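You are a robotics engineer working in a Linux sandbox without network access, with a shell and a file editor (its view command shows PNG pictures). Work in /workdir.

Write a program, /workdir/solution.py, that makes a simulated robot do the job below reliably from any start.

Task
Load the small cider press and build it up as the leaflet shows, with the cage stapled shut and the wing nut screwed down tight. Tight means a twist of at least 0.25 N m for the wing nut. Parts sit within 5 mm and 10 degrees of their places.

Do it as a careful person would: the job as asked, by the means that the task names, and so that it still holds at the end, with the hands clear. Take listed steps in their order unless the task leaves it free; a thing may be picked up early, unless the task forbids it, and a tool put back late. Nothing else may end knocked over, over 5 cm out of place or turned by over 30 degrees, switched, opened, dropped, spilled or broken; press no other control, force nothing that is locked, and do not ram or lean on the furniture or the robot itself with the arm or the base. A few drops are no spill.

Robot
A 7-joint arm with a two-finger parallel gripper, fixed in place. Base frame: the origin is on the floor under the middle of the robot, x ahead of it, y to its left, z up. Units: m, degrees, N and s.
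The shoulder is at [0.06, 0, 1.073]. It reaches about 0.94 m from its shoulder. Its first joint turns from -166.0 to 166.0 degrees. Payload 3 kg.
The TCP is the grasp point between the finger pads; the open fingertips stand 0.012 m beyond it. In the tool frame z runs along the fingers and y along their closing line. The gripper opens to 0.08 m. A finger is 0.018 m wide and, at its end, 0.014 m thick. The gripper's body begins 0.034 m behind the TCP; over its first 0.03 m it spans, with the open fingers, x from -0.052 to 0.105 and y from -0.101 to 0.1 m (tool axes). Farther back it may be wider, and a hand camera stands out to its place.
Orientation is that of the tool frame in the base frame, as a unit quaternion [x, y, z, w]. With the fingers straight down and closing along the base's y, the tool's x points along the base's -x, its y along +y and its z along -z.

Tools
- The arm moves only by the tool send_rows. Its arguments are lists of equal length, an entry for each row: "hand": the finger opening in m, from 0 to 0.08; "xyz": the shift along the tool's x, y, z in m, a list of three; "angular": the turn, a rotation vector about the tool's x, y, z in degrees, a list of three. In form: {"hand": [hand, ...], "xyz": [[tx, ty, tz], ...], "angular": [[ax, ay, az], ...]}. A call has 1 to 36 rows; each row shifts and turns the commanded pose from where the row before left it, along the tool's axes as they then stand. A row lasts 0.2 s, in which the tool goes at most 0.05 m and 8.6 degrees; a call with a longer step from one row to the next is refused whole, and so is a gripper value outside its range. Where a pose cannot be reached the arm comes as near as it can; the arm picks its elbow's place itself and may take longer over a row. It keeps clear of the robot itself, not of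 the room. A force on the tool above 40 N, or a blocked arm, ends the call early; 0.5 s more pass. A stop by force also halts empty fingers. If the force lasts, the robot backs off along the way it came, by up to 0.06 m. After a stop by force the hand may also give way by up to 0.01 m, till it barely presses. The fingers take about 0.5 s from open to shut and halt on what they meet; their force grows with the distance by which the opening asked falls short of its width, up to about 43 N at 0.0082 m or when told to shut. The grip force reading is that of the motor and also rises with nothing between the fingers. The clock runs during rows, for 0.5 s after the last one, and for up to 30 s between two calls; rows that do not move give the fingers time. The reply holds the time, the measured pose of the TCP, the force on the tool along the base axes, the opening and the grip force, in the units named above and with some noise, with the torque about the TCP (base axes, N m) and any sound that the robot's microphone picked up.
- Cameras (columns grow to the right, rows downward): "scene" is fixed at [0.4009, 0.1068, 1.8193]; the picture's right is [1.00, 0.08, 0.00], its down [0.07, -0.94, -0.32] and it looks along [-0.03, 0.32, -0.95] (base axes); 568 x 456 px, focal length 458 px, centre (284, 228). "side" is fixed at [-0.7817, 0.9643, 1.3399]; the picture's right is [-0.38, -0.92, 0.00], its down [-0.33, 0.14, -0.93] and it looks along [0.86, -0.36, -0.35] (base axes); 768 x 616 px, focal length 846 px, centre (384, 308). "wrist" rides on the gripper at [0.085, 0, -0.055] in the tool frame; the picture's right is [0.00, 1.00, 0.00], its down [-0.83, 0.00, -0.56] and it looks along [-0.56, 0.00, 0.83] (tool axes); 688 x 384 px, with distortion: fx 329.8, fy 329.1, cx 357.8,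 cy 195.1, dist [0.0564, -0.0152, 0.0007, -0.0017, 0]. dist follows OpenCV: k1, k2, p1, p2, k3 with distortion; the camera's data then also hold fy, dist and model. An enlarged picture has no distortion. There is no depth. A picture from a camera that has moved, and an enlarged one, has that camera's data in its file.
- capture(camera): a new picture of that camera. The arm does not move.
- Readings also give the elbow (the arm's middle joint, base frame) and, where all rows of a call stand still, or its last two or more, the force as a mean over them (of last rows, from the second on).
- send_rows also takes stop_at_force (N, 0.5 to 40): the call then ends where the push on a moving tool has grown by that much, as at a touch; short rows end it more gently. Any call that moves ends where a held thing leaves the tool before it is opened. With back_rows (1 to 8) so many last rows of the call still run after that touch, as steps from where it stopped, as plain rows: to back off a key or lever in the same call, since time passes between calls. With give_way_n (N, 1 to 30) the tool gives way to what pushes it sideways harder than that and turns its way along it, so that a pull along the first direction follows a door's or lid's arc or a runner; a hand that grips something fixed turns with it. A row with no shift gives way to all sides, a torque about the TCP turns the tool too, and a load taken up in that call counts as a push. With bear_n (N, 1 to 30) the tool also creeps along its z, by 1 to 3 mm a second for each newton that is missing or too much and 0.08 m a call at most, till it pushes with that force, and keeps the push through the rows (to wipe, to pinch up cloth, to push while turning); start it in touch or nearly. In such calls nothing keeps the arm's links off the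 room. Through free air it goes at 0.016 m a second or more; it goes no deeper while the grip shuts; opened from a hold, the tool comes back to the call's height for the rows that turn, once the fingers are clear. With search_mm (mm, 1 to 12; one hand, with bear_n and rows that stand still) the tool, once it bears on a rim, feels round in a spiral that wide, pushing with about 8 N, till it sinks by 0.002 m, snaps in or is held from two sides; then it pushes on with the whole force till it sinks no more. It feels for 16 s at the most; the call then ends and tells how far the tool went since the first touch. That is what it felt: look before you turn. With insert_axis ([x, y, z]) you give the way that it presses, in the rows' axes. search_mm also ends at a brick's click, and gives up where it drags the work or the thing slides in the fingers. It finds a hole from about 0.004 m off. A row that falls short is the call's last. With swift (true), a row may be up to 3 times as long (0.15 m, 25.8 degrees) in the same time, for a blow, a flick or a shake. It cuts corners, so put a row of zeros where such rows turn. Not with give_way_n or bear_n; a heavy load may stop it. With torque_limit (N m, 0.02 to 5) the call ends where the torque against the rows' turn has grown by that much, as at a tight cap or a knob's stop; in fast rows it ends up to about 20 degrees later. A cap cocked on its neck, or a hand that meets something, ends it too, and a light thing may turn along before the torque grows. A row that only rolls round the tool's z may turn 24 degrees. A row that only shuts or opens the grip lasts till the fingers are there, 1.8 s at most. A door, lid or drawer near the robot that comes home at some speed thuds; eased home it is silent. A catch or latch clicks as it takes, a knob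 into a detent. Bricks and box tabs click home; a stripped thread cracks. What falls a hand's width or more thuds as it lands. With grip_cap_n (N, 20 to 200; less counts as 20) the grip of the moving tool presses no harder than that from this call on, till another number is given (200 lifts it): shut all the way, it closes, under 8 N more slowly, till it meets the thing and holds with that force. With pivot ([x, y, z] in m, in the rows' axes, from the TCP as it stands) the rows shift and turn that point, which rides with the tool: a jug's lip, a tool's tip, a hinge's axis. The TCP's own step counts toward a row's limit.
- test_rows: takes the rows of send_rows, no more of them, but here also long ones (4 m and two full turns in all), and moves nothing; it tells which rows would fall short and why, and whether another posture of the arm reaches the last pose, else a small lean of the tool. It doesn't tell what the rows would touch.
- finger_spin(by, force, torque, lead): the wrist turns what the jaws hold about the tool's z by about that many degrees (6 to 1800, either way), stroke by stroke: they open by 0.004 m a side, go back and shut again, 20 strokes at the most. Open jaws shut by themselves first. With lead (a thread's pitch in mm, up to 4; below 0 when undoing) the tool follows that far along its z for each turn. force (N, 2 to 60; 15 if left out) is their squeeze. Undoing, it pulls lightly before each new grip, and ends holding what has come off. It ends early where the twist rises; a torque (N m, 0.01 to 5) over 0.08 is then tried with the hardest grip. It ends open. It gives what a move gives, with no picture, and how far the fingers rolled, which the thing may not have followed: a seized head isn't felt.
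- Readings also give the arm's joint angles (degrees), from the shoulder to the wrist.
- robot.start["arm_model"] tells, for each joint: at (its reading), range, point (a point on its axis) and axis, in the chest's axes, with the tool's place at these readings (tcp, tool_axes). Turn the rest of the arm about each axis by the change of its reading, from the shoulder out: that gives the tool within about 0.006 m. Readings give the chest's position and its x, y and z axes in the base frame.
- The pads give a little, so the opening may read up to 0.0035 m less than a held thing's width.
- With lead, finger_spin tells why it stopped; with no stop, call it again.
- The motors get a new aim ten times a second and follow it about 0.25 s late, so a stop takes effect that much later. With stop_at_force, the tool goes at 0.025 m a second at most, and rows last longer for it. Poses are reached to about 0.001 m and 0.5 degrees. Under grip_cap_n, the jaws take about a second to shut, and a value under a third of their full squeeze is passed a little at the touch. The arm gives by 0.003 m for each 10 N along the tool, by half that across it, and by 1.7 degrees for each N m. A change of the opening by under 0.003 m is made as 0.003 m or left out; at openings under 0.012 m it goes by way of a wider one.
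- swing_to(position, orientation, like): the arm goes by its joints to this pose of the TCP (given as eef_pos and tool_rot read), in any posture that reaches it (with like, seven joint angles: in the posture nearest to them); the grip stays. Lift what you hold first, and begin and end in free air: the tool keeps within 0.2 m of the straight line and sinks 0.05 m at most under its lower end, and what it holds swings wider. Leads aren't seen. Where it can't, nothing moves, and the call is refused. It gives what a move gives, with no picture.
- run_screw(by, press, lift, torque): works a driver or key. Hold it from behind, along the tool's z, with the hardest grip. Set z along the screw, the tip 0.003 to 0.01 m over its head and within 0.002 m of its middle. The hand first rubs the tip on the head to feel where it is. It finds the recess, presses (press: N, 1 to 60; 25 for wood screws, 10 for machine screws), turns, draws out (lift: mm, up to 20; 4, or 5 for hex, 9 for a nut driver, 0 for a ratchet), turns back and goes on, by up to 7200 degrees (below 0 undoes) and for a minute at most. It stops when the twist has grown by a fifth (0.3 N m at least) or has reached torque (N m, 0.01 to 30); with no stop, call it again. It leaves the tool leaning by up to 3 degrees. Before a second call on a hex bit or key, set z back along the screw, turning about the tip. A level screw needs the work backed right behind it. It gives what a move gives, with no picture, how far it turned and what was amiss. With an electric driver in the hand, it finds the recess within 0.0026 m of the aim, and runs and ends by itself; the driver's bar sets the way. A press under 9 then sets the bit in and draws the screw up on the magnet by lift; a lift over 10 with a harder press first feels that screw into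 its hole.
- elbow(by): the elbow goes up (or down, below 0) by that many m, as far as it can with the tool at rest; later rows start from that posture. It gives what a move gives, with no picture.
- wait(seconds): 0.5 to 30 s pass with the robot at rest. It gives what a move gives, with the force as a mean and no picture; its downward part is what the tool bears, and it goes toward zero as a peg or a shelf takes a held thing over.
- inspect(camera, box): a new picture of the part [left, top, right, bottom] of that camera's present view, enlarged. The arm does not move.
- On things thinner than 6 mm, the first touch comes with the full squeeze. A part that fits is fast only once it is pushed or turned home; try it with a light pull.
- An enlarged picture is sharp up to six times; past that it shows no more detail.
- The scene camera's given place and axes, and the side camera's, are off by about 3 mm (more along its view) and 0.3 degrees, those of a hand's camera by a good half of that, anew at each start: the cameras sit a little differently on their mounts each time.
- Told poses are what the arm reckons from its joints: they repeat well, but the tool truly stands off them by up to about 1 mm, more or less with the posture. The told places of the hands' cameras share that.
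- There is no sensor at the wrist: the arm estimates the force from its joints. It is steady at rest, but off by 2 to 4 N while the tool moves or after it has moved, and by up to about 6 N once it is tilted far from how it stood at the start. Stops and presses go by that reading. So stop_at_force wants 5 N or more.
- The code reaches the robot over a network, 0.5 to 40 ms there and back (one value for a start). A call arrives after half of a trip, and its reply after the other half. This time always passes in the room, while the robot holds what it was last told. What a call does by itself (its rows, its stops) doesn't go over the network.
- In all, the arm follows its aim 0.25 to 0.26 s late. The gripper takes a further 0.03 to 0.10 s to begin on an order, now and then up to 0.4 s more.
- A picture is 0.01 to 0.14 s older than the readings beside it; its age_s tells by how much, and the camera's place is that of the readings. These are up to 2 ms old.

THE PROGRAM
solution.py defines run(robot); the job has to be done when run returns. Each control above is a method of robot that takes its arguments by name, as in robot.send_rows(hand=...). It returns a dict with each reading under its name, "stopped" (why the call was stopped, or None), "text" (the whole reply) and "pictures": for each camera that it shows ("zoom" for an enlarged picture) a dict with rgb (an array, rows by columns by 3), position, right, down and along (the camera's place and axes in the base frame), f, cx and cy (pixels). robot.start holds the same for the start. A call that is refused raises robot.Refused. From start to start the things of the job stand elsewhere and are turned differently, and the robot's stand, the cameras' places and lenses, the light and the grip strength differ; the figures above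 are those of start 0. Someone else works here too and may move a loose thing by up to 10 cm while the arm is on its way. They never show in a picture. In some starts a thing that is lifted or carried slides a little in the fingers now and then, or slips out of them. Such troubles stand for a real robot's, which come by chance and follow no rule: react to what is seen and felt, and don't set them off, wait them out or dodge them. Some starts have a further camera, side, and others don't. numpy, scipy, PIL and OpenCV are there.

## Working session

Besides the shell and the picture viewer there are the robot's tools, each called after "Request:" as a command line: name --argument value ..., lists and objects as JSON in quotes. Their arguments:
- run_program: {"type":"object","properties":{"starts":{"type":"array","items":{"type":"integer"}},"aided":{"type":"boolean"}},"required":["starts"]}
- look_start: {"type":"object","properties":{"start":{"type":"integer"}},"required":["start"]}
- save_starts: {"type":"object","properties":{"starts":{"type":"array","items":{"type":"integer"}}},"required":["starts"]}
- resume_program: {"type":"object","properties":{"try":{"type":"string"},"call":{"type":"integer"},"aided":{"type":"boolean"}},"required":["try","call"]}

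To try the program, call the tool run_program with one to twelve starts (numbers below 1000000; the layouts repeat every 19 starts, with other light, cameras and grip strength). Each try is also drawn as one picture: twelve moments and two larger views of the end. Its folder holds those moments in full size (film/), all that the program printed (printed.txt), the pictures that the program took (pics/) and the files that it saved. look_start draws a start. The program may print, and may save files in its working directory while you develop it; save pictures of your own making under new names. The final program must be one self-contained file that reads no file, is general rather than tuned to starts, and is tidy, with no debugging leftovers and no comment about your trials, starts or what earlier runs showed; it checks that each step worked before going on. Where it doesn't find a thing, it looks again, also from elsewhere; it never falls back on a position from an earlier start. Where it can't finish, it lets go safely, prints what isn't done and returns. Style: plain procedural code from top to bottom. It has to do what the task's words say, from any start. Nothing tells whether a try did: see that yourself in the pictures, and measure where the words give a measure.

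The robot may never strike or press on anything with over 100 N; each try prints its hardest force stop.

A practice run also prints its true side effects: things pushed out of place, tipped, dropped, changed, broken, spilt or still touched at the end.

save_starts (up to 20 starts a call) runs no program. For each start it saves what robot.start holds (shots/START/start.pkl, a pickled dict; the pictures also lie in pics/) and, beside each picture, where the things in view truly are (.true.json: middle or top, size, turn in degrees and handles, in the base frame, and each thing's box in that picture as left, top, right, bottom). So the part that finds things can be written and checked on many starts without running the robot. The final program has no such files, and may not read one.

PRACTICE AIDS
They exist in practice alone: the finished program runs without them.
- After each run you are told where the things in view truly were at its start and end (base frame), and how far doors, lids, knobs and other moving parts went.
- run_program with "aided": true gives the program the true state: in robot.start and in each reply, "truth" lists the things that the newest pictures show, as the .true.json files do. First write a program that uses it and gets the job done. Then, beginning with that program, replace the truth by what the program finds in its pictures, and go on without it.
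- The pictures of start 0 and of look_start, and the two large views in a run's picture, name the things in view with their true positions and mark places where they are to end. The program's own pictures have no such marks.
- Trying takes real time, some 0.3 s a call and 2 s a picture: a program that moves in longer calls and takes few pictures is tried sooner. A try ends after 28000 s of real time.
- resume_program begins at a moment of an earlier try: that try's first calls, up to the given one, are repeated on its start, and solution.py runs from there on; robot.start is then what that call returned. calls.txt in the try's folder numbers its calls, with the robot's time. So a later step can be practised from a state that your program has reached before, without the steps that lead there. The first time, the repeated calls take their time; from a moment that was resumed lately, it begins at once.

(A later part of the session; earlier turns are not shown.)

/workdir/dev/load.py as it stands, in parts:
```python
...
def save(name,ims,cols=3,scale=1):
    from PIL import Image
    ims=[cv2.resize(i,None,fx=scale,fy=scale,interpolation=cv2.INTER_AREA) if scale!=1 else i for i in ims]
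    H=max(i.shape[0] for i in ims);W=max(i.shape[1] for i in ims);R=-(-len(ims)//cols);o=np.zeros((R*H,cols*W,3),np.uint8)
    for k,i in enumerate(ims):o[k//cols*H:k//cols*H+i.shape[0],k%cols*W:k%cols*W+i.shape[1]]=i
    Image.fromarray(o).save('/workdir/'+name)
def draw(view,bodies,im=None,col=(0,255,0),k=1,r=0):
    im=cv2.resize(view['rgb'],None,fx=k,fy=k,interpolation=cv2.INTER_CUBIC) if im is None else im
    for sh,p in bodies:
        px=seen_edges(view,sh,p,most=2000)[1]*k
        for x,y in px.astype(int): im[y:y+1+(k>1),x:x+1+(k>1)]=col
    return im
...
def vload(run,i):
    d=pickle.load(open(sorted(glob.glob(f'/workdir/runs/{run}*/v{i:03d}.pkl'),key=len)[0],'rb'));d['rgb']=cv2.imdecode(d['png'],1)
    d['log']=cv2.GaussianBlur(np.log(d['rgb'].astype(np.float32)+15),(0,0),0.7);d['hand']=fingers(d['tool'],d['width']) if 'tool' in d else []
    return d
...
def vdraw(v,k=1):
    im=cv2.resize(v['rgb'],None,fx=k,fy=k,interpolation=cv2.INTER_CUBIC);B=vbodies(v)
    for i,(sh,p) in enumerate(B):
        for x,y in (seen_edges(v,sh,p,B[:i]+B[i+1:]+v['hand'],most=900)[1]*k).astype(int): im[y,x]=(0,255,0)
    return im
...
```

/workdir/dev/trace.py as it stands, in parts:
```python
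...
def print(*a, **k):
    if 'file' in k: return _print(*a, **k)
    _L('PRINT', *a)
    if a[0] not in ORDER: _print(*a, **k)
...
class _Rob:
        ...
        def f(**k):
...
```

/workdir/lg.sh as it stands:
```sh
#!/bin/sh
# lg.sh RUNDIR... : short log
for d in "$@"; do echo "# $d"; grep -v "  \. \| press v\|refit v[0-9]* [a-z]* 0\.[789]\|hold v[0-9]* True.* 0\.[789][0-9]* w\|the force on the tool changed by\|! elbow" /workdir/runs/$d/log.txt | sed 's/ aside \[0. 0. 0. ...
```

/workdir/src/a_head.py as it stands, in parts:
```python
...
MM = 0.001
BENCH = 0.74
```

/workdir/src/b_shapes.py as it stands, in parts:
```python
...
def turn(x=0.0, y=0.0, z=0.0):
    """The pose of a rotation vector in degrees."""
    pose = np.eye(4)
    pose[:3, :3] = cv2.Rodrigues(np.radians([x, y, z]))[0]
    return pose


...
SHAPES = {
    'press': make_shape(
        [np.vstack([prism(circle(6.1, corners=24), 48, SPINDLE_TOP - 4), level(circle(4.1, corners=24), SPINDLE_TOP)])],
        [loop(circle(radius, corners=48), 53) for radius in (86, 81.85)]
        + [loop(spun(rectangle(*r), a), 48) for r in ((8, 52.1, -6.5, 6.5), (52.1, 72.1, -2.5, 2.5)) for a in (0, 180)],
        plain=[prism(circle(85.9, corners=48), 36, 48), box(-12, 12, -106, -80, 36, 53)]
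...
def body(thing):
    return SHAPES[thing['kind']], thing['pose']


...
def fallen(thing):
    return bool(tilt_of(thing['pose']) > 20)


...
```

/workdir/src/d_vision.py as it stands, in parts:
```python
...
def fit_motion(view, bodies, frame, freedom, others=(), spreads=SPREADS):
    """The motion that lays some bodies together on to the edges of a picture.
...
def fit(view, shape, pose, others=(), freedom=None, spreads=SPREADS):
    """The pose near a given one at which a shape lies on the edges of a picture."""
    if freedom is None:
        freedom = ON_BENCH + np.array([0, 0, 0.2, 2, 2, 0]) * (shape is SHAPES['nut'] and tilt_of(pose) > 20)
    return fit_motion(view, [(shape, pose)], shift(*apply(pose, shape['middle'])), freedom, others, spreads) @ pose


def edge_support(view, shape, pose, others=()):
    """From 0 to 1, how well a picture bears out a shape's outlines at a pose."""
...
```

Request:
run_program --starts '[57,58,59,60,61,62]'

```text
start 57: the program ran to its end; ended at 688 s after 436 calls; force stops 0; side effects: none; picture: runs/050_start57/film.png
truly, at the start (base frame, m): pulp bundle middle [0.225, 0.496, 0.771], turned 134.0 degrees; cage half middle [0.272, 0.8, 0.786], turned 117.0 degrees; cage staple middle [0.041, 0.727, 0.767], turned -15.0 degrees; half-moon board middle [0.25, 0.625, 0.758], turned -130.0 degrees; press block middle [0.144, 0.688, 0.75], turned 43.0 degrees; pulp bundle middle [0.568, 0.146, 0.771], turned -121.0 degrees; cage half middle [0.497, 0.56, 0.786], turned 47.0 degrees; cage staple middle [0.056, 0.781, 0.767], turned -15.0 degrees; half-moon board middle [0.5, 0.422, 0.758], turned -133.0 degrees; press block middle [0.463, 0.234, 0.75], turned 111.0 degrees; pressure plate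 middle [0.649, 0.433, 0.75], turned 67.0 degrees; wing nut middle [0.601, 0.273, 0.755], turned -73.0 degrees
truly, at the end (base frame, m): pulp bundle middle [0.331, 0.543, 0.815], turned 136.0 degrees; cage half middle [0.329, 0.542, 0.83], turned 135.0 degrees; cage staple middle [0.407, 0.514, 0.871], turned -46.0 degrees; half-moon board middle [0.331, 0.544, 0.864], turned 135.0 degrees; press block middle [0.367, 0.553, 0.888], turned -45.0 degrees; pulp bundle middle [0.375, 0.588, 0.815], turned -45.0 degrees; cage half middle [0.378, 0.591, 0.83], turned -45.0 degrees; cage staple middle [0.3, 0.62, 0.871], turned -45.0 degrees; half-moon board middle [0.376, 0.59, 0.864], turned -45.0 degrees; press block middle [0.34, 0.58, 0.888], turned 135.0 degrees; pressure plate middle [0.353, 0.567, 0.908], turned 82.0 degrees; wing nut middle [0.353, 0.566, 0.934], turned -93.0 degrees; leaflet middle [0.597, 0.786, 0.873], turned -53.0 degrees
The press is built up and the wing nut is tight.

start 58: the program ran to its end; ended at 1011 s after 623 calls; force stops 0; side effects: none; picture: runs/050_start58/film.png
truly, at the start (base frame, m): pulp bundle middle [0.225, 0.404, 0.771], turned -103.0 degrees; cage half middle [0.422, 0.578, 0.786], turned -115.0 degrees; cage staple middle [0.242, 0.671, 0.767], turned -34.0 degrees; half-moon board middle [0.19, 0.557, 0.758], turned 147.0 degrees; press block middle [0.024, 0.582, 0.75], turned -25.0 degrees; pulp bundle middle [0.622, 0.013, 0.771], turned 94.0 degrees; cage half middle [0.638, 0.357, 0.786], turned 105.0 degrees; cage staple middle [0.274, 0.717, 0.767], turned -34.0 degrees; half-moon board middle [0.383, 0.268, 0.758], turned 79.0 degrees; press block middle [0.818,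 0.196, 0.75], turned 74.0 degrees; pressure plate middle [0.438, 0.121, 0.75], turned 20.0 degrees; wing nut middle [0.546, 0.167, 0.755], turned 75.0 degrees; staple block middle [0.258, 0.694, 0.753], turned -34.0 degrees
truly, at the end (base frame, m): pulp bundle middle [0.446, 0.447, 0.815], turned -45.0 degrees; cage half middle [0.399, 0.4, 0.83], turned 135.0 degrees; cage staple middle [0.37, 0.478, 0.871], turned -45.0 degrees; half-moon board middle [0.401, 0.402, 0.865], turned 135.0 degrees; press block middle [0.438, 0.412, 0.888], turned -45.0 degrees; pulp bundle middle [0.401, 0.402, 0.815], turned 136.0 degrees; cage half middle [0.449, 0.45, 0.83], turned -45.0 degrees; cage staple middle [0.478, 0.371, 0.871], turned -44.0 degrees; half-moon board middle [0.447, 0.447, 0.864], turned -45.0 degrees; press block middle [0.41, 0.438, 0.888], turned 135.0 degrees; pressure plate middle [0.424, 0.425, 0.908], turned 29.0 degrees; wing nut middle [0.424, 0.424, 0.934], turned 59.0 degrees; leaflet middle [0.704, 0.634, 0.873], turned -47.0 degrees; staple block middle [0.258, 0.694, 0.753], turned -34.0 degrees
The press is built up and the wing nut is tight.

start 59: the program ran to its end; ended at 641 s after 401 calls; force stops 0; side effects: none; picture: runs/050_start59/film.png
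truly, at the start (base frame, m): pulp bundle middle [0.92, 0.022, 0.771], turned -30.0 degrees; cage half middle [0.729, -0.381, 0.786], turned -39.0 degrees; cage staple middle [0.847, -0.078, 0.767], turned -136.0 degrees; half-moon board middle [0.691, -0.155, 0.758], turned -2.0 degrees; press block middle [0.755, -0.026, 0.75], turned 40.0 degrees; pulp bundle middle [0.338, -0.57, 0.771], turned 134.0 degrees; cage half middle [0.565, -0.533, 0.786], turned -31.0 degrees; cage staple middle [0.886, -0.118, 0.767], turned -136.0 degrees; half-moon board middle [0.414, -0.446, 0.758], turned -4.0 degrees; press block middle [0.428, -0.205, 0.75], turned 117.0 degrees; pressure plate middle [0.207, -0.603, 0.75], turned 154.0 degrees; wing nut middle [0.395, -0.317, 0.755], turned -174.0 degrees
truly, at the end (base frame, m): pulp bundle middle [0.588, -0.376, 0.815], turned -135.0 degrees; cage half middle [0.59, -0.379, 0.83], turned -135.0 degrees; cage staple middle [0.512, -0.408, 0.871], turned -138.0 degrees; half-moon board middle [0.543, -0.331, 0.864], turned 45.0 degrees; press block middle [0.553, -0.367, 0.888], turned 45.0 degrees; pulp bundle middle [0.544, -0.332, 0.815], turned 45.0 degrees; cage half middle [0.541, -0.328, 0.83], turned 45.0 degrees; cage staple middle [0.619, -0.299, 0.871], turned 43.0 degrees; half-moon board middle [0.589, -0.377, 0.864], turned -135.0 degrees; press block middle [0.581, -0.34, 0.888], turned 45.0 degrees; pressure plate middle [0.567, -0.353, 0.908], turned 141.0 degrees; wing nut middle [0.566, -0.354, 0.934], turned -180.0 degrees; leaflet middle [0.79, -0.642, 0.873], turned -134.0 degrees
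The press is built up and the wing nut is tight.

start 60: the program ran to its end; ended at 597 s after 395 calls; force stops 0; side effects: none; picture: runs/050_start60/film.png
truly, at the start (base frame, m): pulp bundle middle [0.399, 0.218, 0.771], turned -14.0 degrees; cage half middle [0.47, 0.591, 0.786], turned 173.0 degrees; cage staple middle [0.22, 0.505, 0.767], turned -32.0 degrees; half-moon board middle [0.355, 0.74, 0.758], turned -59.0 degrees; press block middle [0.116, 0.565, 0.75], turned 39.0 degrees; pulp bundle middle [0.607, 0.145, 0.771], turned -115.0 degrees; cage half middle [0.762, 0.279, 0.786], turned -123.0 degrees; cage staple middle [0.25, 0.552, 0.767], turned -32.0 degrees; half-moon board middle [0.627, 0.447, 0.758], turned -2.0 degrees; press block middle [0.57, 0.274, 0.75], turned -169.0 degrees; pressure plate middle [0.795, 0.136, 0.75], turned 83.0 degrees; wing nut middle [0.66, 0.049, 0.755], turned -6.0 degrees
truly, at the end (base frame, m): pulp bundle middle [0.483, 0.411, 0.815], turned -46.0 degrees; cage half middle [0.435, 0.365, 0.83], turned 135.0 degrees; cage staple middle [0.406, 0.442, 0.871], turned -48.0 degrees; half-moon board middle [0.483, 0.41, 0.864], turned -45.0 degrees; press block middle [0.474, 0.376, 0.888], turned -47.0 degrees; pulp bundle middle [0.438, 0.366, 0.815], turned 135.0 degrees; cage half middle [0.485, 0.413, 0.83], turned -44.0 degrees; cage staple middle [0.514, 0.335, 0.871], turned -49.0 degrees; half-moon board middle [0.438, 0.368, 0.864], turned 135.0 degrees; press block middle [0.447, 0.403, 0.888], turned -47.0 degrees; pressure plate middle [0.461, 0.389, 0.908], turned 96.0 degrees; wing nut middle [0.46, 0.389, 0.934], turned -32.0 degrees; staple block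 middle [0.235, 0.529, 0.753], turned -32.0 degrees; leaflet middle [0.752, 0.599, 0.873], turned -44.0 degrees
The press is built up and the wing nut is tight.

start 61: the program ran to its end; ended at 632 s after 403 calls; force stops 0; side effects: none; picture: runs/050_start61/film.png
truly, at the start (base frame, m): pulp bundle middle [0.036, 0.595, 0.771], turned 132.0 degrees; cage half middle [0.337, 0.651, 0.786], turned 148.0 degrees; cage staple middle [0.163, 0.577, 0.767], turned -25.0 degrees; half-moon board middle [0.449, 0.558, 0.758], turned 62.0 degrees; press block middle [0.209, 0.454, 0.75], turned -78.0 degrees; pulp bundle middle [0.328, 0.292, 0.771], turned 115.0 degrees; cage half middle [0.596, 0.353, 0.786], turned 127.0 degrees; cage staple middle [0.187, 0.628, 0.767], turned -25.0 degrees; half-moon board middle [0.639, 0.017, 0.758], turned -154.0 degrees; press block middle [0.481, 0.167, 0.75], turned 177.0 degrees; pressure plate middle [0.748, 0.075, 0.75], turned 44.0 degrees; wing nut middle [0.713, 0.234, 0.755], turned 108.0 degrees
truly, at the end (base frame, m): pulp bundle middle [0.403, 0.403, 0.815], turned 135.0 degrees; cage half middle [0.399, 0.399, 0.83], turned 135.0 degrees; cage staple middle [0.37, 0.477, 0.871], turned -44.0 degrees; half-moon board middle [0.447, 0.446, 0.864], turned -45.0 degrees; press block middle [0.438, 0.412, 0.888], turned -45.0 degrees; pulp bundle middle [0.446, 0.446, 0.815], turned -45.0 degrees; cage half middle [0.449, 0.449, 0.83], turned -44.0 degrees; cage staple middle [0.478, 0.371, 0.871], turned -45.0 degrees; half-moon board middle [0.401, 0.402, 0.864], turned 135.0 degrees; press block middle [0.411, 0.439, 0.888], turned 134.0 degrees; pressure plate middle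 [0.425, 0.424, 0.908], turned 57.0 degrees; wing nut middle [0.424, 0.424, 0.934], turned 118.0 degrees; leaflet middle [0.624, 0.7, 0.873], turned -44.0 degrees; staple block middle [0.175, 0.602, 0.753], turned -25.0 degrees
The press is built up and the wing nut is tight.

start 62: the program ran to its end; ended at 734 s after 476 calls; force stops 0; side effects: none; picture: runs/050_start62/film.png
truly, at the start (base frame, m): pulp bundle middle [0.146, 0.365, 0.771], turned 172.0 degrees; cage half middle [0.075, 0.587, 0.786], turned 30.0 degrees; cage staple middle [-0.133, 0.478, 0.767], turned 2.0 degrees; half-moon board middle [0.252, 0.677, 0.758], turned 32.0 degrees; press block middle [0.021, 0.447, 0.75], turned -140.0 degrees; pulp bundle middle [0.611, 0.338, 0.771], turned 4.0 degrees; cage half middle [0.421, 0.592, 0.786], turned 17.0 degrees; cage staple middle [-0.135, 0.534, 0.767], turned 2.0 degrees; half-moon board middle [0.479, 0.479, 0.758], turned 164.0 degrees; press block middle [0.408, 0.359, 0.75], turned 18.0 degrees; pressure plate middle [0.676, 0.618, 0.75], turned 118.0 degrees; wing nut middle [0.609, 0.471, 0.755], turned -45.0 degrees
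truly, at the end (base frame, m): pulp bundle middle [0.25, 0.468, 0.815], turned -180.0 degrees; cage half middle [0.25, 0.464, 0.83], turned -179.0 degrees; cage staple middle [0.175, 0.499, 0.871], turned -5.0 degrees; half-moon board middle [0.251, 0.532, 0.864], turned 0.0 degrees; press block middle [0.231, 0.502, 0.888], turned 178.0 degrees; pulp bundle middle [0.25, 0.532, 0.815], turned 1.0 degrees; cage half middle [0.251, 0.534, 0.83], turned 1.0 degrees; cage staple middle [0.327, 0.5, 0.871], turned -3.0 degrees; half-moon board middle [0.25, 0.468, 0.864], turned 180.0 degrees; press block middle [0.271, 0.501, 0.888], turned -1.0 degrees; pressure plate middle [0.251, 0.5, 0.908], turned 105.0 degrees; wing nut middle [0.25, 0.5, 0.934], turned -19.0 degrees; leaflet middle [0.305, 0.858, 0.873], turned 0.0 degrees
The press is built up and the wing nut is tight.
```

```bash
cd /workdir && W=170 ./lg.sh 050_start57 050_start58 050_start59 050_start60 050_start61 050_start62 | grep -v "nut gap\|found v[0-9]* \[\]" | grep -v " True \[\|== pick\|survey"
```

```text
# 050_start57
97 refit v21 cage 0.69 [-0.2 -0.5 -0. ] [ 0.  -0.  -0.1]
103 == bench [0.45 0.37]
139 refit v29 cage 0.68 [-0.   0.1  0. ] [-0.   0.   0.1]
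218 == bench [0.23 0.76]
317 refit v70 nut 0 [0. 0. 0.] [0. 0. 0.]
339 == screw
421   ! send_rows {'torque_limit': 0.45} ['stopped in row 32: the torque grew by the amount asked']
430 tighten True 0.1
434 The press is built up and the wing nut is tight.
436 end 687.8
# 050_start58
82   ! send_rows {} ['stopped in row 7: the held thing left the tool']
83 == look round ['cage']
87 found v17 [('cage', [0.62, 0.358, 0.786], 109, None)]
98   ! send_rows {} ['stopped in row 5: the held thing left the tool']
98 travel failed [ 24.4  23.6 -10.2 119.8  61.2  68.6  38.6] [-126.3   40.5 -148.6] [-13.8   1.2  11.5]
98 lower False calls 1
99 == look round ['cage']
102 found v21 [('cage', [0.504, 0.269, 0.771], 130, None)]
112 == bench [0.33 0.65]
157 == look round ['cage']
161 found v34 [('cage', [0.49, 0.283, 0.771], 132, None)]
167 refit v35 cage 0.48 [ 1.1 -0.   0.1] [-0.   2.1 -0. ]
169 refit v36 cage 0 [-0. -0.  0.] [-0.  0.  0.]
171 == look round ['cage']
175 found v37 [('cage', [0.49, 0.283, 0.771], 132, None)]
178 refit v38 cage 0.47 [ 0.7 -0.  -0.4] [-0.   2.2 -0. ]
180 refit v39 cage 0.45 [ 4.2 -0.   3.3] [ 0.  -5.2 -0. ]
187 == look round ['cage']
191 found v40 [('cage', [0.486, 0.285, 0.771], 126, None)]
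194 refit v41 cage 0.68 [ 0.1 -0.  -0.1] [-0.   0.2 -0. ]
196 refit v42 cage 0.63 [ 0.4 -0.  -0.1] [-0.   0.3 -0. ]
202 == look round ['cage']
206 found v43 [('cage', [0.477, 0.295, 0.771], 120, None)]
209 refit v44 cage 0.56 [-13.5   0.   -0.8] [-0. -4.  0.]
213 refit v45 cage 0.54 [-0.2  0.   0.1] [ 0.  -0.1  0. ]
215 refit v46 cage 0.47 [ 0.4 -0.  -0.4] [-0.  -0.4  0. ]
219 == bench [0.67 0.15]
220   ! send_rows {} ['stopped in row 4: the held thing left the tool']
220 travel failed [ 13.5  19.1  10.2 130.6  14.3  36.9 -18.9] [ 70.9  16.9 143.6] [ 34.1 -47.3 -69.1]
220 lower False calls 1
221 == look round ['cage']
225 found v48 [('cage', [0.485, 0.268, 0.771], 118, None)]
236 == bench [0.66 0.11]
245 == look round ['cage']
248 found v53 [('cage', [0.647, 0.101, 0.786], 68, None)]
343   ! send_rows {} ['heard: thud', 'stopped in row 17: the held thing left the tool']
343 travel failed [ 43.2  35.9 -17.1  87.9  13.6  75.3   4.1] [210.8 -32.2  61. ] [-34.7  -0.9 111.6]
343 lower False calls 1
344 == look round ['board']
349 found v77 [('board', [0.623, 0.27, 0.753], -148, None)]
363 == bench [0.58 0.25]
378 == look round ['board']
381 found v82 [('board', [0.609, 0.388, 0.758], -143, None)]
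481   ! send_rows {} ['heard: thud', 'stopped in row 9: the held thing left the tool']
481 travel failed [ 19.2   7.2  15.8 127.9  -9.9  52.1 -33.7] [116.3 -99.5  37.4] [ 0.3 -0.5  0.1]
481 lower False calls 1
482 == look round ['nut']
485 found v106 [('nut', [0.543, 0.234, 0.753], -82, None)]
496 == bench [0.54 0.24]
507 refit v111 nut 0.61 [-2.2  1.1 -3.1] [ 3.7 -1.7 -1.9]
514 refit v112 nut 0.57 [-2.3 -0.5  5.1] [-2.1  6.7 -6. ]
532 == screw
611   ! send_rows {'torque_limit': 0.45} ['stopped in row 33: the torque grew by the amount asked']
617 tighten True 0.0
621 The press is built up and the wing nut is tight.
623 end 1011.2
# 050_start59
109 == bench [ 0.75 -0.23]
162 refit v34 staple 0.69 [-0.5 -0.7  0. ] [-0.   0.   0.2]
305 == screw
391   ! send_rows {'torque_limit': 0.45} ['stopped in row 29: the torque grew by the amount asked']
395 tighten True 0.07
399 The press is built up and the wing nut is tight.
401 end 641.2
# 050_start60
136 refit v29 staple 0.69 [-0.7 -0.6  0. ] [ 0.  -0.   0.6]
194 lower True calls 27
224 refit v48 block 0.67 [-1.9 -0.7 -0. ] [ 0.  -0.  -1.4]
300 == screw
384   ! send_rows {'torque_limit': 0.45} ['stopped in row 15: the torque grew by the amount asked']
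389 tighten True 0.02
393 The press is built up and the wing nut is tight.
395 end 597.2
# 050_start61
51 refit v10 bundle 0 [-0. -0. -0.] [-0.  0. -0.]
198 == bench [0.34 0.58]
305 == screw
392   ! send_rows {'torque_limit': 0.45} ['stopped in row 23: the torque grew by the amount asked']
397 tighten True 0.09
401 The press is built up and the wing nut is tight.
403 end 632.1
# 050_start62
81   ! send_rows {} ['stopped in row 7: the held thing left the tool']
81 travel failed [ 91.   32.2  -1.3 102.8 -65.4  57.2 -56. ] [-40.  -91.3 -59.9] [ 8.7  0.1 -6.3]
81 lower False calls 1
82 == look round ['cage']
85 found v18 [('cage', [0.12, 0.709, 0.771], 5, None)]
121 == bench [0.03 0.56]
133 == look round ['cage']
136 found v28 [('cage', [0.033, 0.59, 0.786], -4, None)]
188 refit v39 staple 0.66 [-0.2 -0.7  0. ] [-0.  -0.   2.4]
238 == bench [0.09 0.57]
350 lower True calls 30
373 == screw
463   ! send_rows {'torque_limit': 0.45} ['stopped in row 17: the torque grew by the amount asked']
470 tighten True 0.02
474 The press is built up and the wing nut is tight.
476 end 733.6
```

```bash
cd /workdir && awk -F'[][ ]' '$2>=74 && $2<=250' runs/050_start58/log.txt | grep -v "press v\|elbow" | sed 's/ M \[[^]]*\]//; s/ q \[.*//; s/ aside \[0. 0. 0.\]//; s/^\[\([0-9]*\) [0-9]*s\]/\1/' | cut -c1-150 | head -150
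```

```text
74   . 1 rows err [-0.1 -0.2 -0.7] 0.2 z 155.3 F [-2.61 -1.67  2.89] w 0.0227
75 refit v15 cage 0.8 [ 2.3 -1.   0. ] [-0.   0.   1.5]
76   . 10 rows err [ 0.3 -0.1  0.3] 0.4 z 114.3 F [-1.  -0.4  2.5] w 0.0227
77 refit v16 cage 0.79 [-0.   0.3  0. ] [-0.   0.  -0.3]
78   . 6 rows err [0.4 0.5 0.1] 0.6 z 86.1 F [-0.8 -2.   1.7] w 0.0227
79   . 2 rows err [-0.  -0.6  0.3] 0.2 z 86.3 F [ 0.3 -2.1  1.7] w 0.0227
80   . 2 rows err [-0.2  0.5 -0. ] 0.2 z 86.0 F [ 0.5 -2.3  1.6] w 0.0227
81   . 1 rows err [-0.2  0.5 -0. ] 0.4 z 86.0 F [ 0.35 -1.78  1.69] w 0.0098
82   ! send_rows {} ['stopped in row 7: the held thing left the tool']
82   . 7 rows err [-0.5  0.3 -0. ] 0.4 z 119.0 F [-1.2 -1.4  1.7] w 0.0
83   . 1 rows err [ 0.   0.  -0.1] 0.0 z 118.9 F [-1.18 -1.36  1.79] w 0.0301
83 == look round ['cage'] t 131.0
84   . 5 rows err [ 0.5 -0.2 -0.1] 0.0 z 143.9 F [-1.3 -0.7  0.5] w 0.0301
85   . 1 rows err [ 0.  -0.1 -0.2] 0.1 z 159.8 F [-1.9 -1.2  2.2] w 0.0301
86   . 15 rows err [ 0.6 -0.1  0. ] 0.4 z 254.4 F [-3.9  1.3  0.7] w 0.0301
87 found v17 [('cage', [0.62, 0.358, 0.786], 109, None)]
87 == pick cage [0.62, 0.358, 0.786] at [ 0. 61. 86.] lean 52 skew (0, 0) cost 0.8 t 136.9
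88   . 14 rows err [ 0.7 -0.5  0. ] 0.2 z 156.0 F [-0.2 -0.1  3.1] w 0.0301
89   . 1 rows err [ 0.9 -0.3 -0.3] 0.2 z 155.7 F [-0.36 -0.26  3.28] w 0.0231
90 refit v18 cage 0.8 [-0.3 -0.   0. ] [-0.   0.  -0.2]
91   . 10 rows err [ 0.6  0.2 -1. ] 0.2 z 113.0 F [-0.4  0.5  3.7] w 0.0231
92 refit v19 cage 0.8 [-0.1  0.3  0. ] [-0.   0.  -0.2]
93   . 6 rows err [ 0.6 -0.3 -1.3] 0.2 z 84.7 F [-0.1  0.6  1.6] w 0.0231
94   . 2 rows err [-0.3 -0.1  0. ] 0.2 z 86.0 F [0.  0.6 1.6] w 0.0231
95   . 1 rows err [-0.2 -0.2  0. ] 0.2 z 86.0 F [0.5  0.59 1.73] w 0.0098
96   . 7 rows err [-0.3  0.4 -0.1] 0.1 z 118.9 F [-1.8 -1.7 -0.9] w 0.0098
97 hold v20 True [ 0.3 -0.7  0.3] [ 1.4  1.5 -0.9] 0.63 w 0.0098
98   ! send_rows {} ['stopped in row 5: the held thing left the tool']
98   . 21 rows err [ 163.  -114.4   -2.7] 18.0 z 151.3 F [-2.3 -1.8  3.8] w 0.0
98 travel failed [ 24.4  23.6 -10.2 119.8  61.2  68.6  38.6] [-126.3   40.5 -148.6] [-13.8   1.2  11.5]
98 lower False calls 1
99   . 1 rows err [0.  0.1 0.2] 0.1 z 151.5 F [-2.31 -1.97  3.85] w 0.0301
99 == look round ['cage'] t 158.2
100   . 2 rows err [-0.2  0.2  0.2] 0.0 z 161.5 F [-1.  -2.4  1.2] w 0.0301
101   . 13 rows err [-0.6  0.   0. ] 0.2 z 254.4 F [-1.7  0.1  0.2] w 0.0301
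102 found v21 [('cage', [0.504, 0.269, 0.771], 130, None)]
102 == pick cage [0.422, 0.579, 0.786] at [ 0. 61. 86.] lean 0 skew (0, 0) cost 0.0 t 162.3
103   . 8 rows err [-0.5  0.2  0.3] 0.3 z 156.3 F [-0.9  0.2  0.2] w 0.0301
104   . 1 rows err [-0.1  0.3  0.7] 0.2 z 156.7 F [-1.08  0.08  0.45] w 0.0231
105 refit v22 cage 0.78 [ 1.3  0.  -0. ] [0. 0. 0.]
106   . 10 rows err [0.5 0.2 0.2] 0.2 z 114.2 F [-1.1  0.6  0.6] w 0.0231
107 refit v23 cage 0.75 [ 0.4  0.  -0. ] [0. 0. 0.]
108   . 6 rows err [0.3 0.6 0.6] 0.2 z 86.6 F [-1.3  0.2  2.3] w 0.0231
109   . 2 rows err [ 0.1 -0.4 -0.1] 0.1 z 85.9 F [-0.1  0.1  2.1] w 0.0231
110   . 1 rows err [ 0.1  0.  -0.3] 0.2 z 85.7 F [0.13 0.55 2.86] w 0.0091
111   . 7 rows err [-0.5 -0.5 -1. ] 0.3 z 118.0 F [-2.3  0.6 -1.7] w 0.0091
112 hold v24 True [-0.3 -0.1 -0.4] [ 0.2 -0.5  0.2] 0.76 w 0.0091
112 == bench [0.33 0.65]
113   . 4 rows err [-0.3  0.3 -0.6] 0.1 z 106.7 F [-0.5  0.1 -1.2] w 0.0091
114 hold v25 True [-0.1  0.1 -0.1] [-0.3 -0.1 -0.1] 0.73 w 0.0091
115   . 5 rows err [-0.3  0.2 -0.7] 0.4 z 90.6 F [-1.1  0.4 -1.6] w 0.0091
116   . 2 rows err [-0.3  0.1 -0.5] 0.4 z 90.8 F [-1.   0.5 -1.3] w 0.0091
117   ! send_rows {'stop_at_force': 8} ['stopped in row 4: the force on the tool changed by as much as was asked']
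117   . 4 rows err [ 0.7 -0.5  3.6] 0.5 z 85.9 F [-2.6  1.   1.3] w 0.0091
118   . 1 rows err [-0.9  0.3  0.2] 0.6 z 86.1 F [-2.41  1.07  1.38] w 0.0129
119   . 5 rows err [-0.1 -0.3 -0.1] 0.6 z 110.8 F [-1.8  0.6 -0.4] w 0.0129
120   . 3 rows err [-0.6  0.8 -0.3] 0.6 z 155.6 F [-1.  -0.8  1.4] w 0.0129
121 refit v26 cage 0.8 [ 0.4  0.3 -0. ] [-0.   0.   0.2]
121 == pick cage [0.349, 0.629, 0.786] at [ 0. 61. 86.] lean 52 skew (0, 0) cost 1.9 t 192.8
122   . 24 rows err [-0.3  0.5 -0.3] 0.8 z 155.7 F [-0.1 -1.7  0.4] w 0.0129
124   . 1 rows err [-0.4 -0.4  0.3] 0.3 z 156.3 F [ 1.5   0.58 -0.72] w 0.0231
125 refit v27 cage 0.8 [-0.   0.8  0. ] [-0.   0.   0.2]
126   . 10 rows err [ 0.1 -0.4 -0.3] 0.2 z 113.7 F [0.5 0.  1.5] w 0.0231
127 refit v28 cage 0.79 [0.3 0.  0. ] [-0.  -0.   0.3]
128   . 6 rows err [ 0.6  0.  -0.8] 0.3 z 85.2 F [ 1.1 -1.2  1.8] w 0.0231
129   . 2 rows err [-0.8 -0.1  0.1] 0.4 z 86.1 F [ 1.2 -0.5  2. ] w 0.0231
130   . 2 rows err [0.1 0.  0.4] 0.3 z 86.4 F [-0.4 -0.9  1.1] w 0.0231
131   . 1 rows err [-0.1  0.1  0.2] 0.3 z 86.2 F [-0.31 -0.63  1.53] w 0.0098
132   . 7 rows err [-0.6 -0.2 -0. ] 0.4 z 119.0 F [ 0.4 -1.2 -1. ] w 0.0098
133 hold v29 True [ 0.3 -0.1  0.4] [-1.7  0.1  1.6] 0.84 w 0.0098
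134   . 20 rows err [-0.5 -0.1  0.6] 0.4 z 154.8 F [-1.5  0.   0.7] w 0.0098
135 hold v30 True [0.1 0.  0.1] [-0.1 -0.  -0.1] 0.86 w 0.0098
136   . 11 rows err [-0.2  0.1  0.3] 0.4 z 137.0 F [-1.6 -1.5 -2.3] w 0.0098
137   ! send_rows {'stop_at_force': 8} ['stopped in row 4: the force on the tool changed by as much as was asked']
137   . 4 rows err [-0.   0.5  2.7] 0.7 z 129.9 F [-0.1  0.4  2. ] w 0.0098
138   . 2 rows err [ 0.2 -1.2  0.2] 0.4 z 130.8 F [-1.6  0.7 -0.6] w 0.0098
139   . 1 rows err [ 0.2 -1.1  0.2] 0.5 z 130.8 F [-1.    0.36  0.79] w 0.0136
140   . 5 rows err [ 0.1 -0.8  0.6] 0.6 z 156.2 F [-0.8 -0.1 -0.1] w 0.0136
141   . 3 rows err [ 1.1 -1.3 -0.4] 0.6 z 200.2 F [-1.4  0.8  0.2] w 0.0136
142 refit v31 cage 0.79 [0.4 0.6 0. ] [0.  0.  0.4]
142 PRINT cage True [0.4 1.3 0. ] 0.4
142 == pick cage [0.504, 0.269, 0.771] at [-60.  14.  38.] lean 38 skew (0, 0) cost 1.4 t 225.5
143   . 35 rows err [-0.5 -0.8 -1.9] 0.5 z 118.4 F [-0.8  0.4  2.8] w 0.0136
147   . 1 rows err [0.  0.3 0.5] 0.2 z 120.8 F [0.91 0.16 0.86] w 0.0217
148 refit v32 cage 0.84 [ 0.4 -0.   0.2] [ 0.   0.4 -0. ]
149   . 10 rows err [ 0.  -0.3 -0.4] 0.2 z 77.9 F [ 0.9 -1.8  2.1] w 0.022
150 refit v33 cage 0.74 [ 0.  -0.  -0.2] [-0. -0. -0.]
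151   . 6 rows err [0.4 0.1 1.9] 0.4 z 52.2 F [ 0.4 -2.3  9.2] w 0.0217
152   . 2 rows err [0.1 0.2 1.9] 0.3 z 52.2 F [ 2.1 -2.3 12.3] w 0.0217
153   . 2 rows err [0.2 0.1 1.7] 0.4 z 52.0 F [ 2.3 -2.6 14.1] w 0.0217
154   . 1 rows err [-0.8  0.3 -3.2] 0.3 z 47.1 F [ 1.04 -0.71  6.68] w 0.0
155   . 1 rows err [-0.4 -0.1 -3.4] 0.3 z 46.9 F [ 0.12 -0.09  1.61] w 0.022
156   . 5 rows err [ 0.2 -0.2 -3.8] 0.3 z 71.5 F [-0.1 -0.3  1.3] w 0.022
157   . 3 rows err [-0.5 -0.2 -3.8] 0.3 z 116.5 F [-0.2 -0.6  1.5] w 0.022
157 == look round ['cage'] t 250.2
158   . 5 rows err [-0.   0.5 -3.9] 0.3 z 141.4 F [ 1.  -1.9  0.2] w 0.022
159   . 1 rows err [-0.2  0.5 -4.5] 0.3 z 155.5 F [0.1 0.2 1. ] w 0.022
160   . 23 rows err [-0.3  1.1 -3.8] 0.7 z 235.3 F [-2.5  0.6  1.7] w 0.022
161 found v34 [('cage', [0.49, 0.283, 0.771], 132, None)]
161 == pick cage [0.49, 0.283, 0.771] at [-60.  14.  38.] lean -38 skew (0, 0) cost 1.4 t 257.7
162   . 7 rows err [-0.6  0.4 -3.5] 0.6 z 116.8 F [-1.2 -0.8  1.2] w 0.022
166   . 1 rows err [-0.3  0.  -0. ] 0.2 z 120.3 F [ 0.02 -1.63  1.08] w 0.022
167 refit v35 cage 0.48 [ 1.1 -0.   0.1] [-0.   2.1 -0. ]
168   . 10 rows err [0.8 0.6 0.1] 0.4 z 78.4 F [ 0.3 -0.9  1.5] w 0.022
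169 refit v36 cage 0 [-0. -0.  0.] [-0.  0.  0.]
170   . 5 rows err [ 0.1  0.3 -0.7] 0.3 z 102.6 F [ 0.1 -1.9  1. ] w 0.022
171   . 1 rows err [ 0.4  0.  -0.4] 0.3 z 119.9 F [0.1 0.4 0.9] w 0.022
171 == look round ['cage'] t 279.9
172   . 5 rows err [ 1.1 -0.2 -0.1] 0.4 z 145.2 F [-2.  -0.3  0.1] w 0.022
173   . 1 rows err [1.2 0.  0.3] 0.3 z 160.3 F [-0.8  0.1  0.2] w 0.022
174   . 7 rows err [ 0.5  0.  -0.1] 0.1 z 239.0 F [-1.3  0.3  0.5] w 0.022
175 found v37 [('cage', [0.49, 0.283, 0.771], 132, None)]
175 == pick cage [0.49, 0.283, 0.771] at [-60.  14.  38.] lean -38 skew (0, 0) cost 1.4 t 284.4
176   . 7 rows err [ 1.   0.6 -0.3] 0.2 z 120.0 F [ 0.5 -1.9  1.4] w 0.022
177   . 1 rows err [ 1.   0.4 -0.3] 0.2 z 120.0 F [ 0.14 -1.31  1.57] w 0.022
178 refit v38 cage 0.47 [ 0.7 -0.  -0.4] [-0.   2.2 -0. ]
179   . 10 rows err [ 1.2  0.9 -0.3] 0.2 z 78.0 F [-1.2 -3.   1.1] w 0.022
180 refit v39 cage 0.45 [ 4.2 -0.   3.3] [ 0.  -5.2 -0. ]
181   . 8 rows err [1.8 0.3 1.9] 0.2 z 52.2 F [ 0.9 -2.9  7.6] w 0.022
182   . 2 rows err [ 0.9 -0.1  1.9] 0.1 z 52.2 F [ 3.5 -2.3  9.9] w 0.022
183   . 2 rows err [ 0.2 -0.6  1.7] 0.3 z 52.0 F [ 4.3 -3.6 14.9] w 0.022
184   . 1 rows err [-1.7  0.6 -3.4] 0.3 z 46.9 F [ 0.2  -1.12  4.41] w 0.0
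185   . 1 rows err [-1.7  0.5 -3.4] 0.3 z 46.9 F [-0.78 -0.36  1.8 ] w 0.022
186   . 5 rows err [-0.9  0.6 -3.1] 0.3 z 72.2 F [ 0.2 -2.9  1.2] w 0.0224
187   . 3 rows err [-1.   0.3 -4.1] 0.3 z 116.2 F [-1.7 -0.5  0.6] w 0.022
187 == look round ['cage'] t 309.9
188   . 5 rows err [-0.9  0.  -3.9] 0.3 z 141.4 F [-0.1 -0.1  0.4] w 0.022
189   . 1 rows err [-0.8 -0.2 -3.3] 0.4 z 156.7 F [ 0.  -2.3  1.3] w 0.022
190   . 7 rows err [-0.3  0.2 -2.6] 0.1 z 236.5 F [-1.9  0.5  1.4] w 0.022
191 found v40 [('cage', [0.486, 0.285, 0.771], 126, None)]
191 == pick cage [0.486, 0.285, 0.771] at [-60.  14.  38.] lean 0 skew (0, 0) cost 2.1 t 314.4
192   . 4 rows err [-1.2  0.7 -2.9] 0.5 z 117.4 F [-2.6  1.3  1.2] w 0.022
193   . 1 rows err [-1.3  0.5 -2.9] 0.3 z 117.4 F [-1.85  0.55  0.81] w 0.022
194 refit v41 cage 0.68 [ 0.1 -0.  -0.1] [-0.   0.2 -0. ]
195   . 10 rows err [-0.8  1.  -3. ] 0.4 z 75.3 F [0.5 0.5 0.7] w 0.022
196 refit v42 cage 0.63 [ 0.4 -0.  -0.1] [-0.   0.3 -0. ]
197   . 6 rows err [-0.9  0.4 -2.1] 0.3 z 48.2 F [-0.7 -0.2  3.3] w 0.022
198   . 2 rows err [-0.3  0.4 -0.3] 0.3 z 50.0 F [-2.5  1.1  2.4] w 0.022
199   . 1 rows err [-0.2  0.3 -0. ] 0.3 z 50.3 F [-2.25  1.03  2.82] w 0.0
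200   . 1 rows err [-0.2  0.3 -0.8] 0.3 z 49.5 F [-1.68  0.67  2.82] w 0.022
201   . 5 rows err [-0.3 -0.  -0.7] 0.2 z 74.6 F [-1.6  1.5  2. ] w 0.022
202   . 3 rows err [-0.3  0.2 -1.1] 0.2 z 119.2 F [-2.6  1.6  0.3] w 0.022
202 == look round ['cage'] t 336.0
203   . 5 rows err [-0.4 -0.1 -0.5] 0.3 z 144.8 F [-1.   0.9  0. ] w 0.022
204   . 1 rows err [-0.5 -0.  -0.8] 0.2 z 159.2 F [-1.8 -0.2  1. ] w 0.022
205   . 3 rows err [ 0.2 -1.7 -0.3] 0.4 z 238.8 F [-3.6  0.6 -0.6] w 0.022
206 found v43 [('cage', [0.477, 0.295, 0.771], 120, None)]
206 == pick cage [0.477, 0.295, 0.771] at [-60.  14.  52.] lean 0 skew (0, 0) cost 2.1 t 339.6
207   . 3 rows err [-0.4 -0.2 -0.3] 0.2 z 120.0 F [-0.9  1.   2. ] w 0.022
208   . 1 rows err [-0.4 -0.4 -0.5] 0.2 z 119.8 F [-0.88  0.68  1.66] w 0.022
```

```bash
cd /workdir && export OMP_NUM_THREADS=1 OPENBLAS_NUM_THREADS=1 && cat > /tmp/s.py <<'E'
exec(open('/workdir/dev/load.py').read())
save('a.png',[vdraw(vload('050_start58',i)) for i in (16,20,21,23,24,34,36,39,47)],3,0.75)
E
python3 /tmp/s.py
```

```text
(no output)
```

View /workdir/a.png

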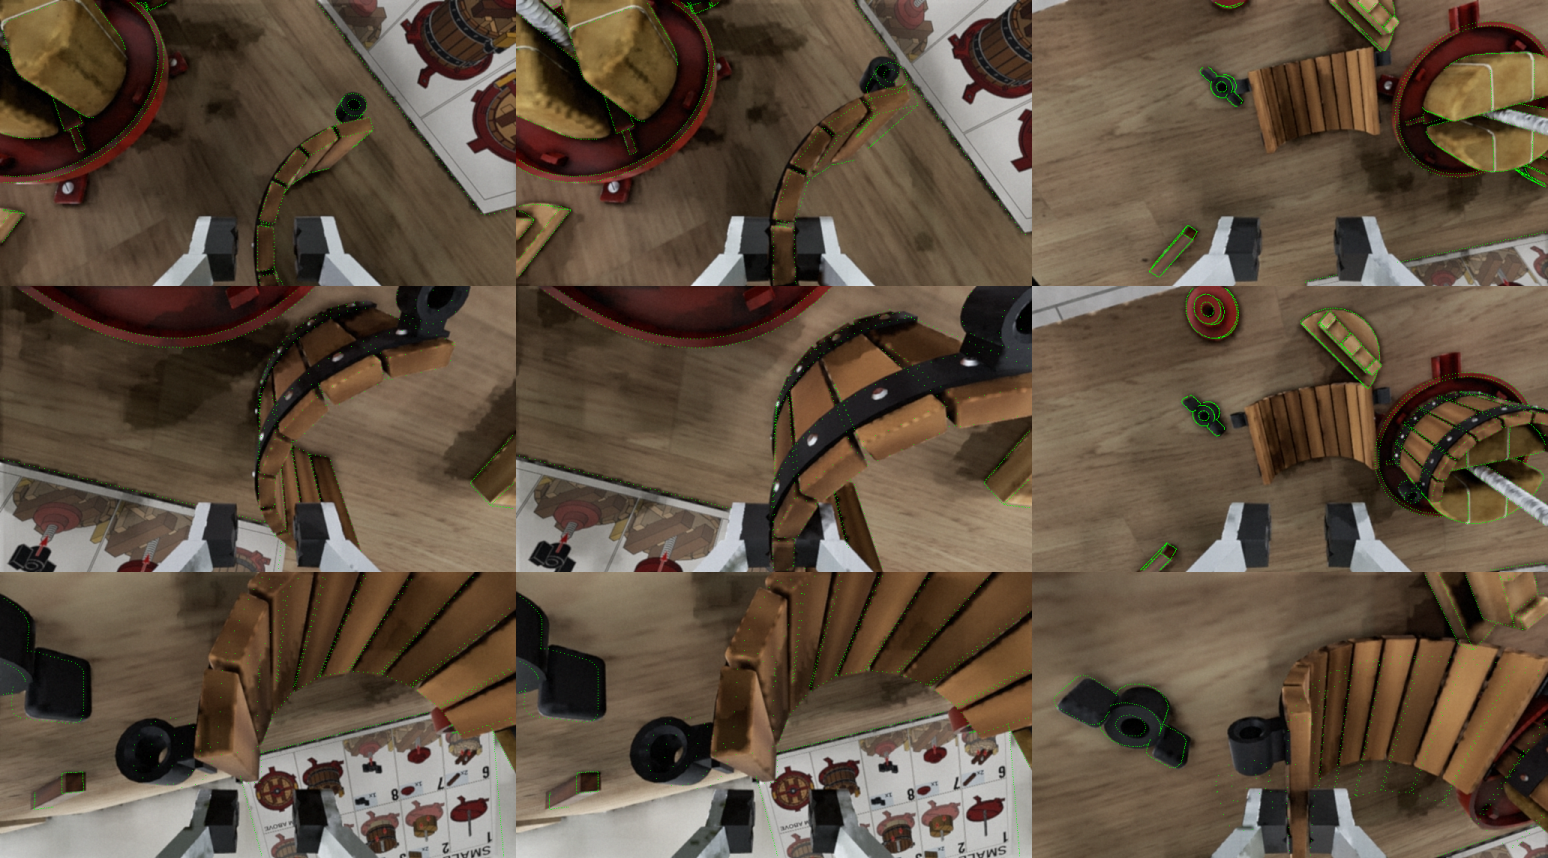

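```bash
cd /workdir && export OMP_NUM_THREADS=1 OPENBLAS_NUM_THREADS=1 && grep -n "def down_of" -B12 -A22 src/b_shapes.py && cat > dev/t40.py <<'E'
exec(open('/workdir/dev/load.py').read())
np.set_printoptions(precision=1,suppress=True)
ims=[]
for run,ids in (('050_start58',(21,32,33,34,35,36,37,38,39,40,41,42,43,44,45,46,48,49,50)),('050_start62',(18,22,23,24,25))):
  last=None
  for i in ids:
    v=vload(run,i); T=[t for k,t in enumerate(v['things']) if t['kind']=='cage' and fallen(t) and k not in v['held']]
    if not T:
        v2=vload(run,i+1); T=[t for t in v2['things'] if t['kind']=='cage' and fallen(t)]
    if not T: continue
    t=T[0]; sh=SHAPES['cage']; others=[body(o) for o in v['things'] if not(o['kind']=='cage' and fallen(o))]
    p0=fit(v,sh,t['pose'],others); out=[]
    for a in (-20,-10,0,10,20):
        p=p0@turn(z=a)
        for _ in range(2): p=fit_motion(v,[(sh,p)],p,(30,0.3,30,2,30,15),others)@p
        out.append((edge_support(v,sh,p,others),p))
    m,p=max(out,key=lambda f:f[0])
    print(i,round(edge_support(v,sh,p0,others),2),round(m,2),'down',(-p[2,:3]).round(2).tolist(),'axis z',round((p[2,3]-BENCH)/MM,1),[round(o[0],2) for o in out])
    if i in (33,36,39,42,46,24): ims.append(draw(v,[(sh,p)]))
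save('a.png',ims,3,.75)
E
python3 dev/t40.py
```

```text
204-
205-def middle_of(thing):
206-    return apply(thing['pose'], SHAPES[thing['kind']]['middle'])
207-
208-
209-def resting(kind, down):
210-    """The pose of a part that lies on the level 0, with its middle over the origin and a direction of its frame pointing down."""
211-    down, shape = unit(np.add(down, [1e-6, 0, 0])), SHAPES[kind]
212-    pose = turn(*unit(np.cross(down, [0, 0, -1])) * np.degrees(np.arccos(-down[2])))
213-    return shift(*-apply(pose, shape['middle'])[:2], -apply(pose, shape['corners'])[:, 2].min()) @ pose
214-
215-
216:def down_of(thing):
217-    return -thing['pose'][2, :3]
218-
219-
220-def fallen(thing):
221-    return bool(tilt_of(thing['pose']) > 20)
222-
223-
224-def gap_to_points(shape, points, most):
225-    """Distance of the nearest point from a shape, in the shape's frame; never more than most."""
226-    near = points[((points > shape['low'] - most) & (points < shape['high'] + most)).all(1)]
227-    if not len(near):
228-        return most
229-    heights = near @ shape['planes'][:, :3].T + shape['planes'][:, 3]
230-    return min(most, np.maximum.reduceat(heights, shape['first'], axis=1).min())
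231-
232-
233-def clearance(movers, obstacles, most=0.02):
234-    """The least gap between two lists of (shape, pose); below 0 where they overlap."""
235-    for shape, pose in movers:
236-        centre = apply(pose, shape['middle'])
237-        for other, other_pose in obstacles:
238-            reach = max(most, 0.001)
21 0.83 0.84 down [0.01, 1.0, -0.0] axis z 64.5 [0.71, 0.54, 0.84, 0.52, 0.72]
32 0.84 0.89 down [-0.0, 1.0, -0.01] axis z 64.5 [0.75, 0.37, 0.89, 0.41, 0.74]
33 0.74 0.79 down [0.31, 0.95, -0.01] axis z 64.8 [0.68, 0.34, 0.79, 0.36, 0.79]
34 0.83 0.83 down [-0.01, 1.0, 0.01] axis z 64.5 [0.76, 0.82, 0.83, 0.71, 0.74]
35 0.39 0.77 down [-0.05, 1.0, -0.0] axis z 64.8 [0.62, 0.56, 0.77, 0.62, 0.66]
36 0.43 0.81 down [0.29, 0.96, -0.01] axis z 65.4 [0.67, 0.49, 0.8, 0.51, 0.81]
37 0.81 0.82 down [-0.0, 1.0, 0.01] axis z 64.3 [0.76, 0.51, 0.82, 0.72, 0.71]
38 0.38 0.76 down [-0.05, 1.0, -0.01] axis z 64.9 [0.6, 0.61, 0.76, 0.59, 0.65]
39 0.41 0.8 down [0.29, 0.96, -0.01] axis z 65.4 [0.68, 0.48, 0.78, 0.51, 0.8]
40 0.8 0.83 down [-0.02, 1.0, -0.01] axis z 64.5 [0.76, 0.43, 0.83, 0.49, 0.7]
41 0.68 0.8 down [-0.03, 1.0, -0.01] axis z 64.9 [0.7, 0.34, 0.8, 0.59, 0.7]
42 0.62 0.75 down [-0.03, 1.0, -0.0] axis z 65.1 [0.65, 0.3, 0.75, 0.6, 0.65]
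43 0.59 0.67 down [-0.37, 0.93, 0.01] axis z 63.8 [0.67, 0.48, 0.64, 0.44, 0.63]
44 0.38 0.6 down [-0.47, 0.88, 0.02] axis z 63.0 [0.6, 0.44, 0.54, 0.53, 0.46]
45 0.54 0.83 down [-0.24, 0.97, -0.0] axis z 65.8 [0.83, 0.33, 0.67, 0.32, 0.54]
46 0.47 0.76 down [-0.25, 0.97, -0.0] axis z 65.5 [0.76, 0.23, 0.48, 0.34, 0.48]
48 0.83 0.83 down [-0.0, 1.0, 0.0] axis z 64.4 [0.79, 0.43, 0.83, 0.46, 0.75]
49 0.73 0.81 down [-0.01, 1.0, -0.0] axis z 64.8 [0.68, 0.32, 0.81, 0.35, 0.73]
50 0.7 0.75 down [-0.01, 1.0, -0.0] axis z 64.7 [0.65, 0.31, 0.75, 0.29, 0.75]
18 0.88 0.88 down [-0.0, 1.0, -0.0] axis z 64.3 [0.83, 0.58, 0.88, 0.58, 0.76]
22 0.89 0.89 down [0.0, 1.0, -0.0] axis z 64.4 [0.84, 0.59, 0.89, 0.57, 0.79]
23 0.87 0.87 down [0.0, 1.0, -0.0] axis z 64.3 [0.82, 0.61, 0.87, 0.57, 0.77]
24 0.71 0.77 down [-0.01, 1.0, -0.01] axis z 64.8 [0.63, 0.32, 0.77, 0.37, 0.67]
25 0.78 0.81 down [-0.0, 1.0, -0.01] axis z 64.9 [0.73, 0.33, 0.81, 0.35, 0.79]
```

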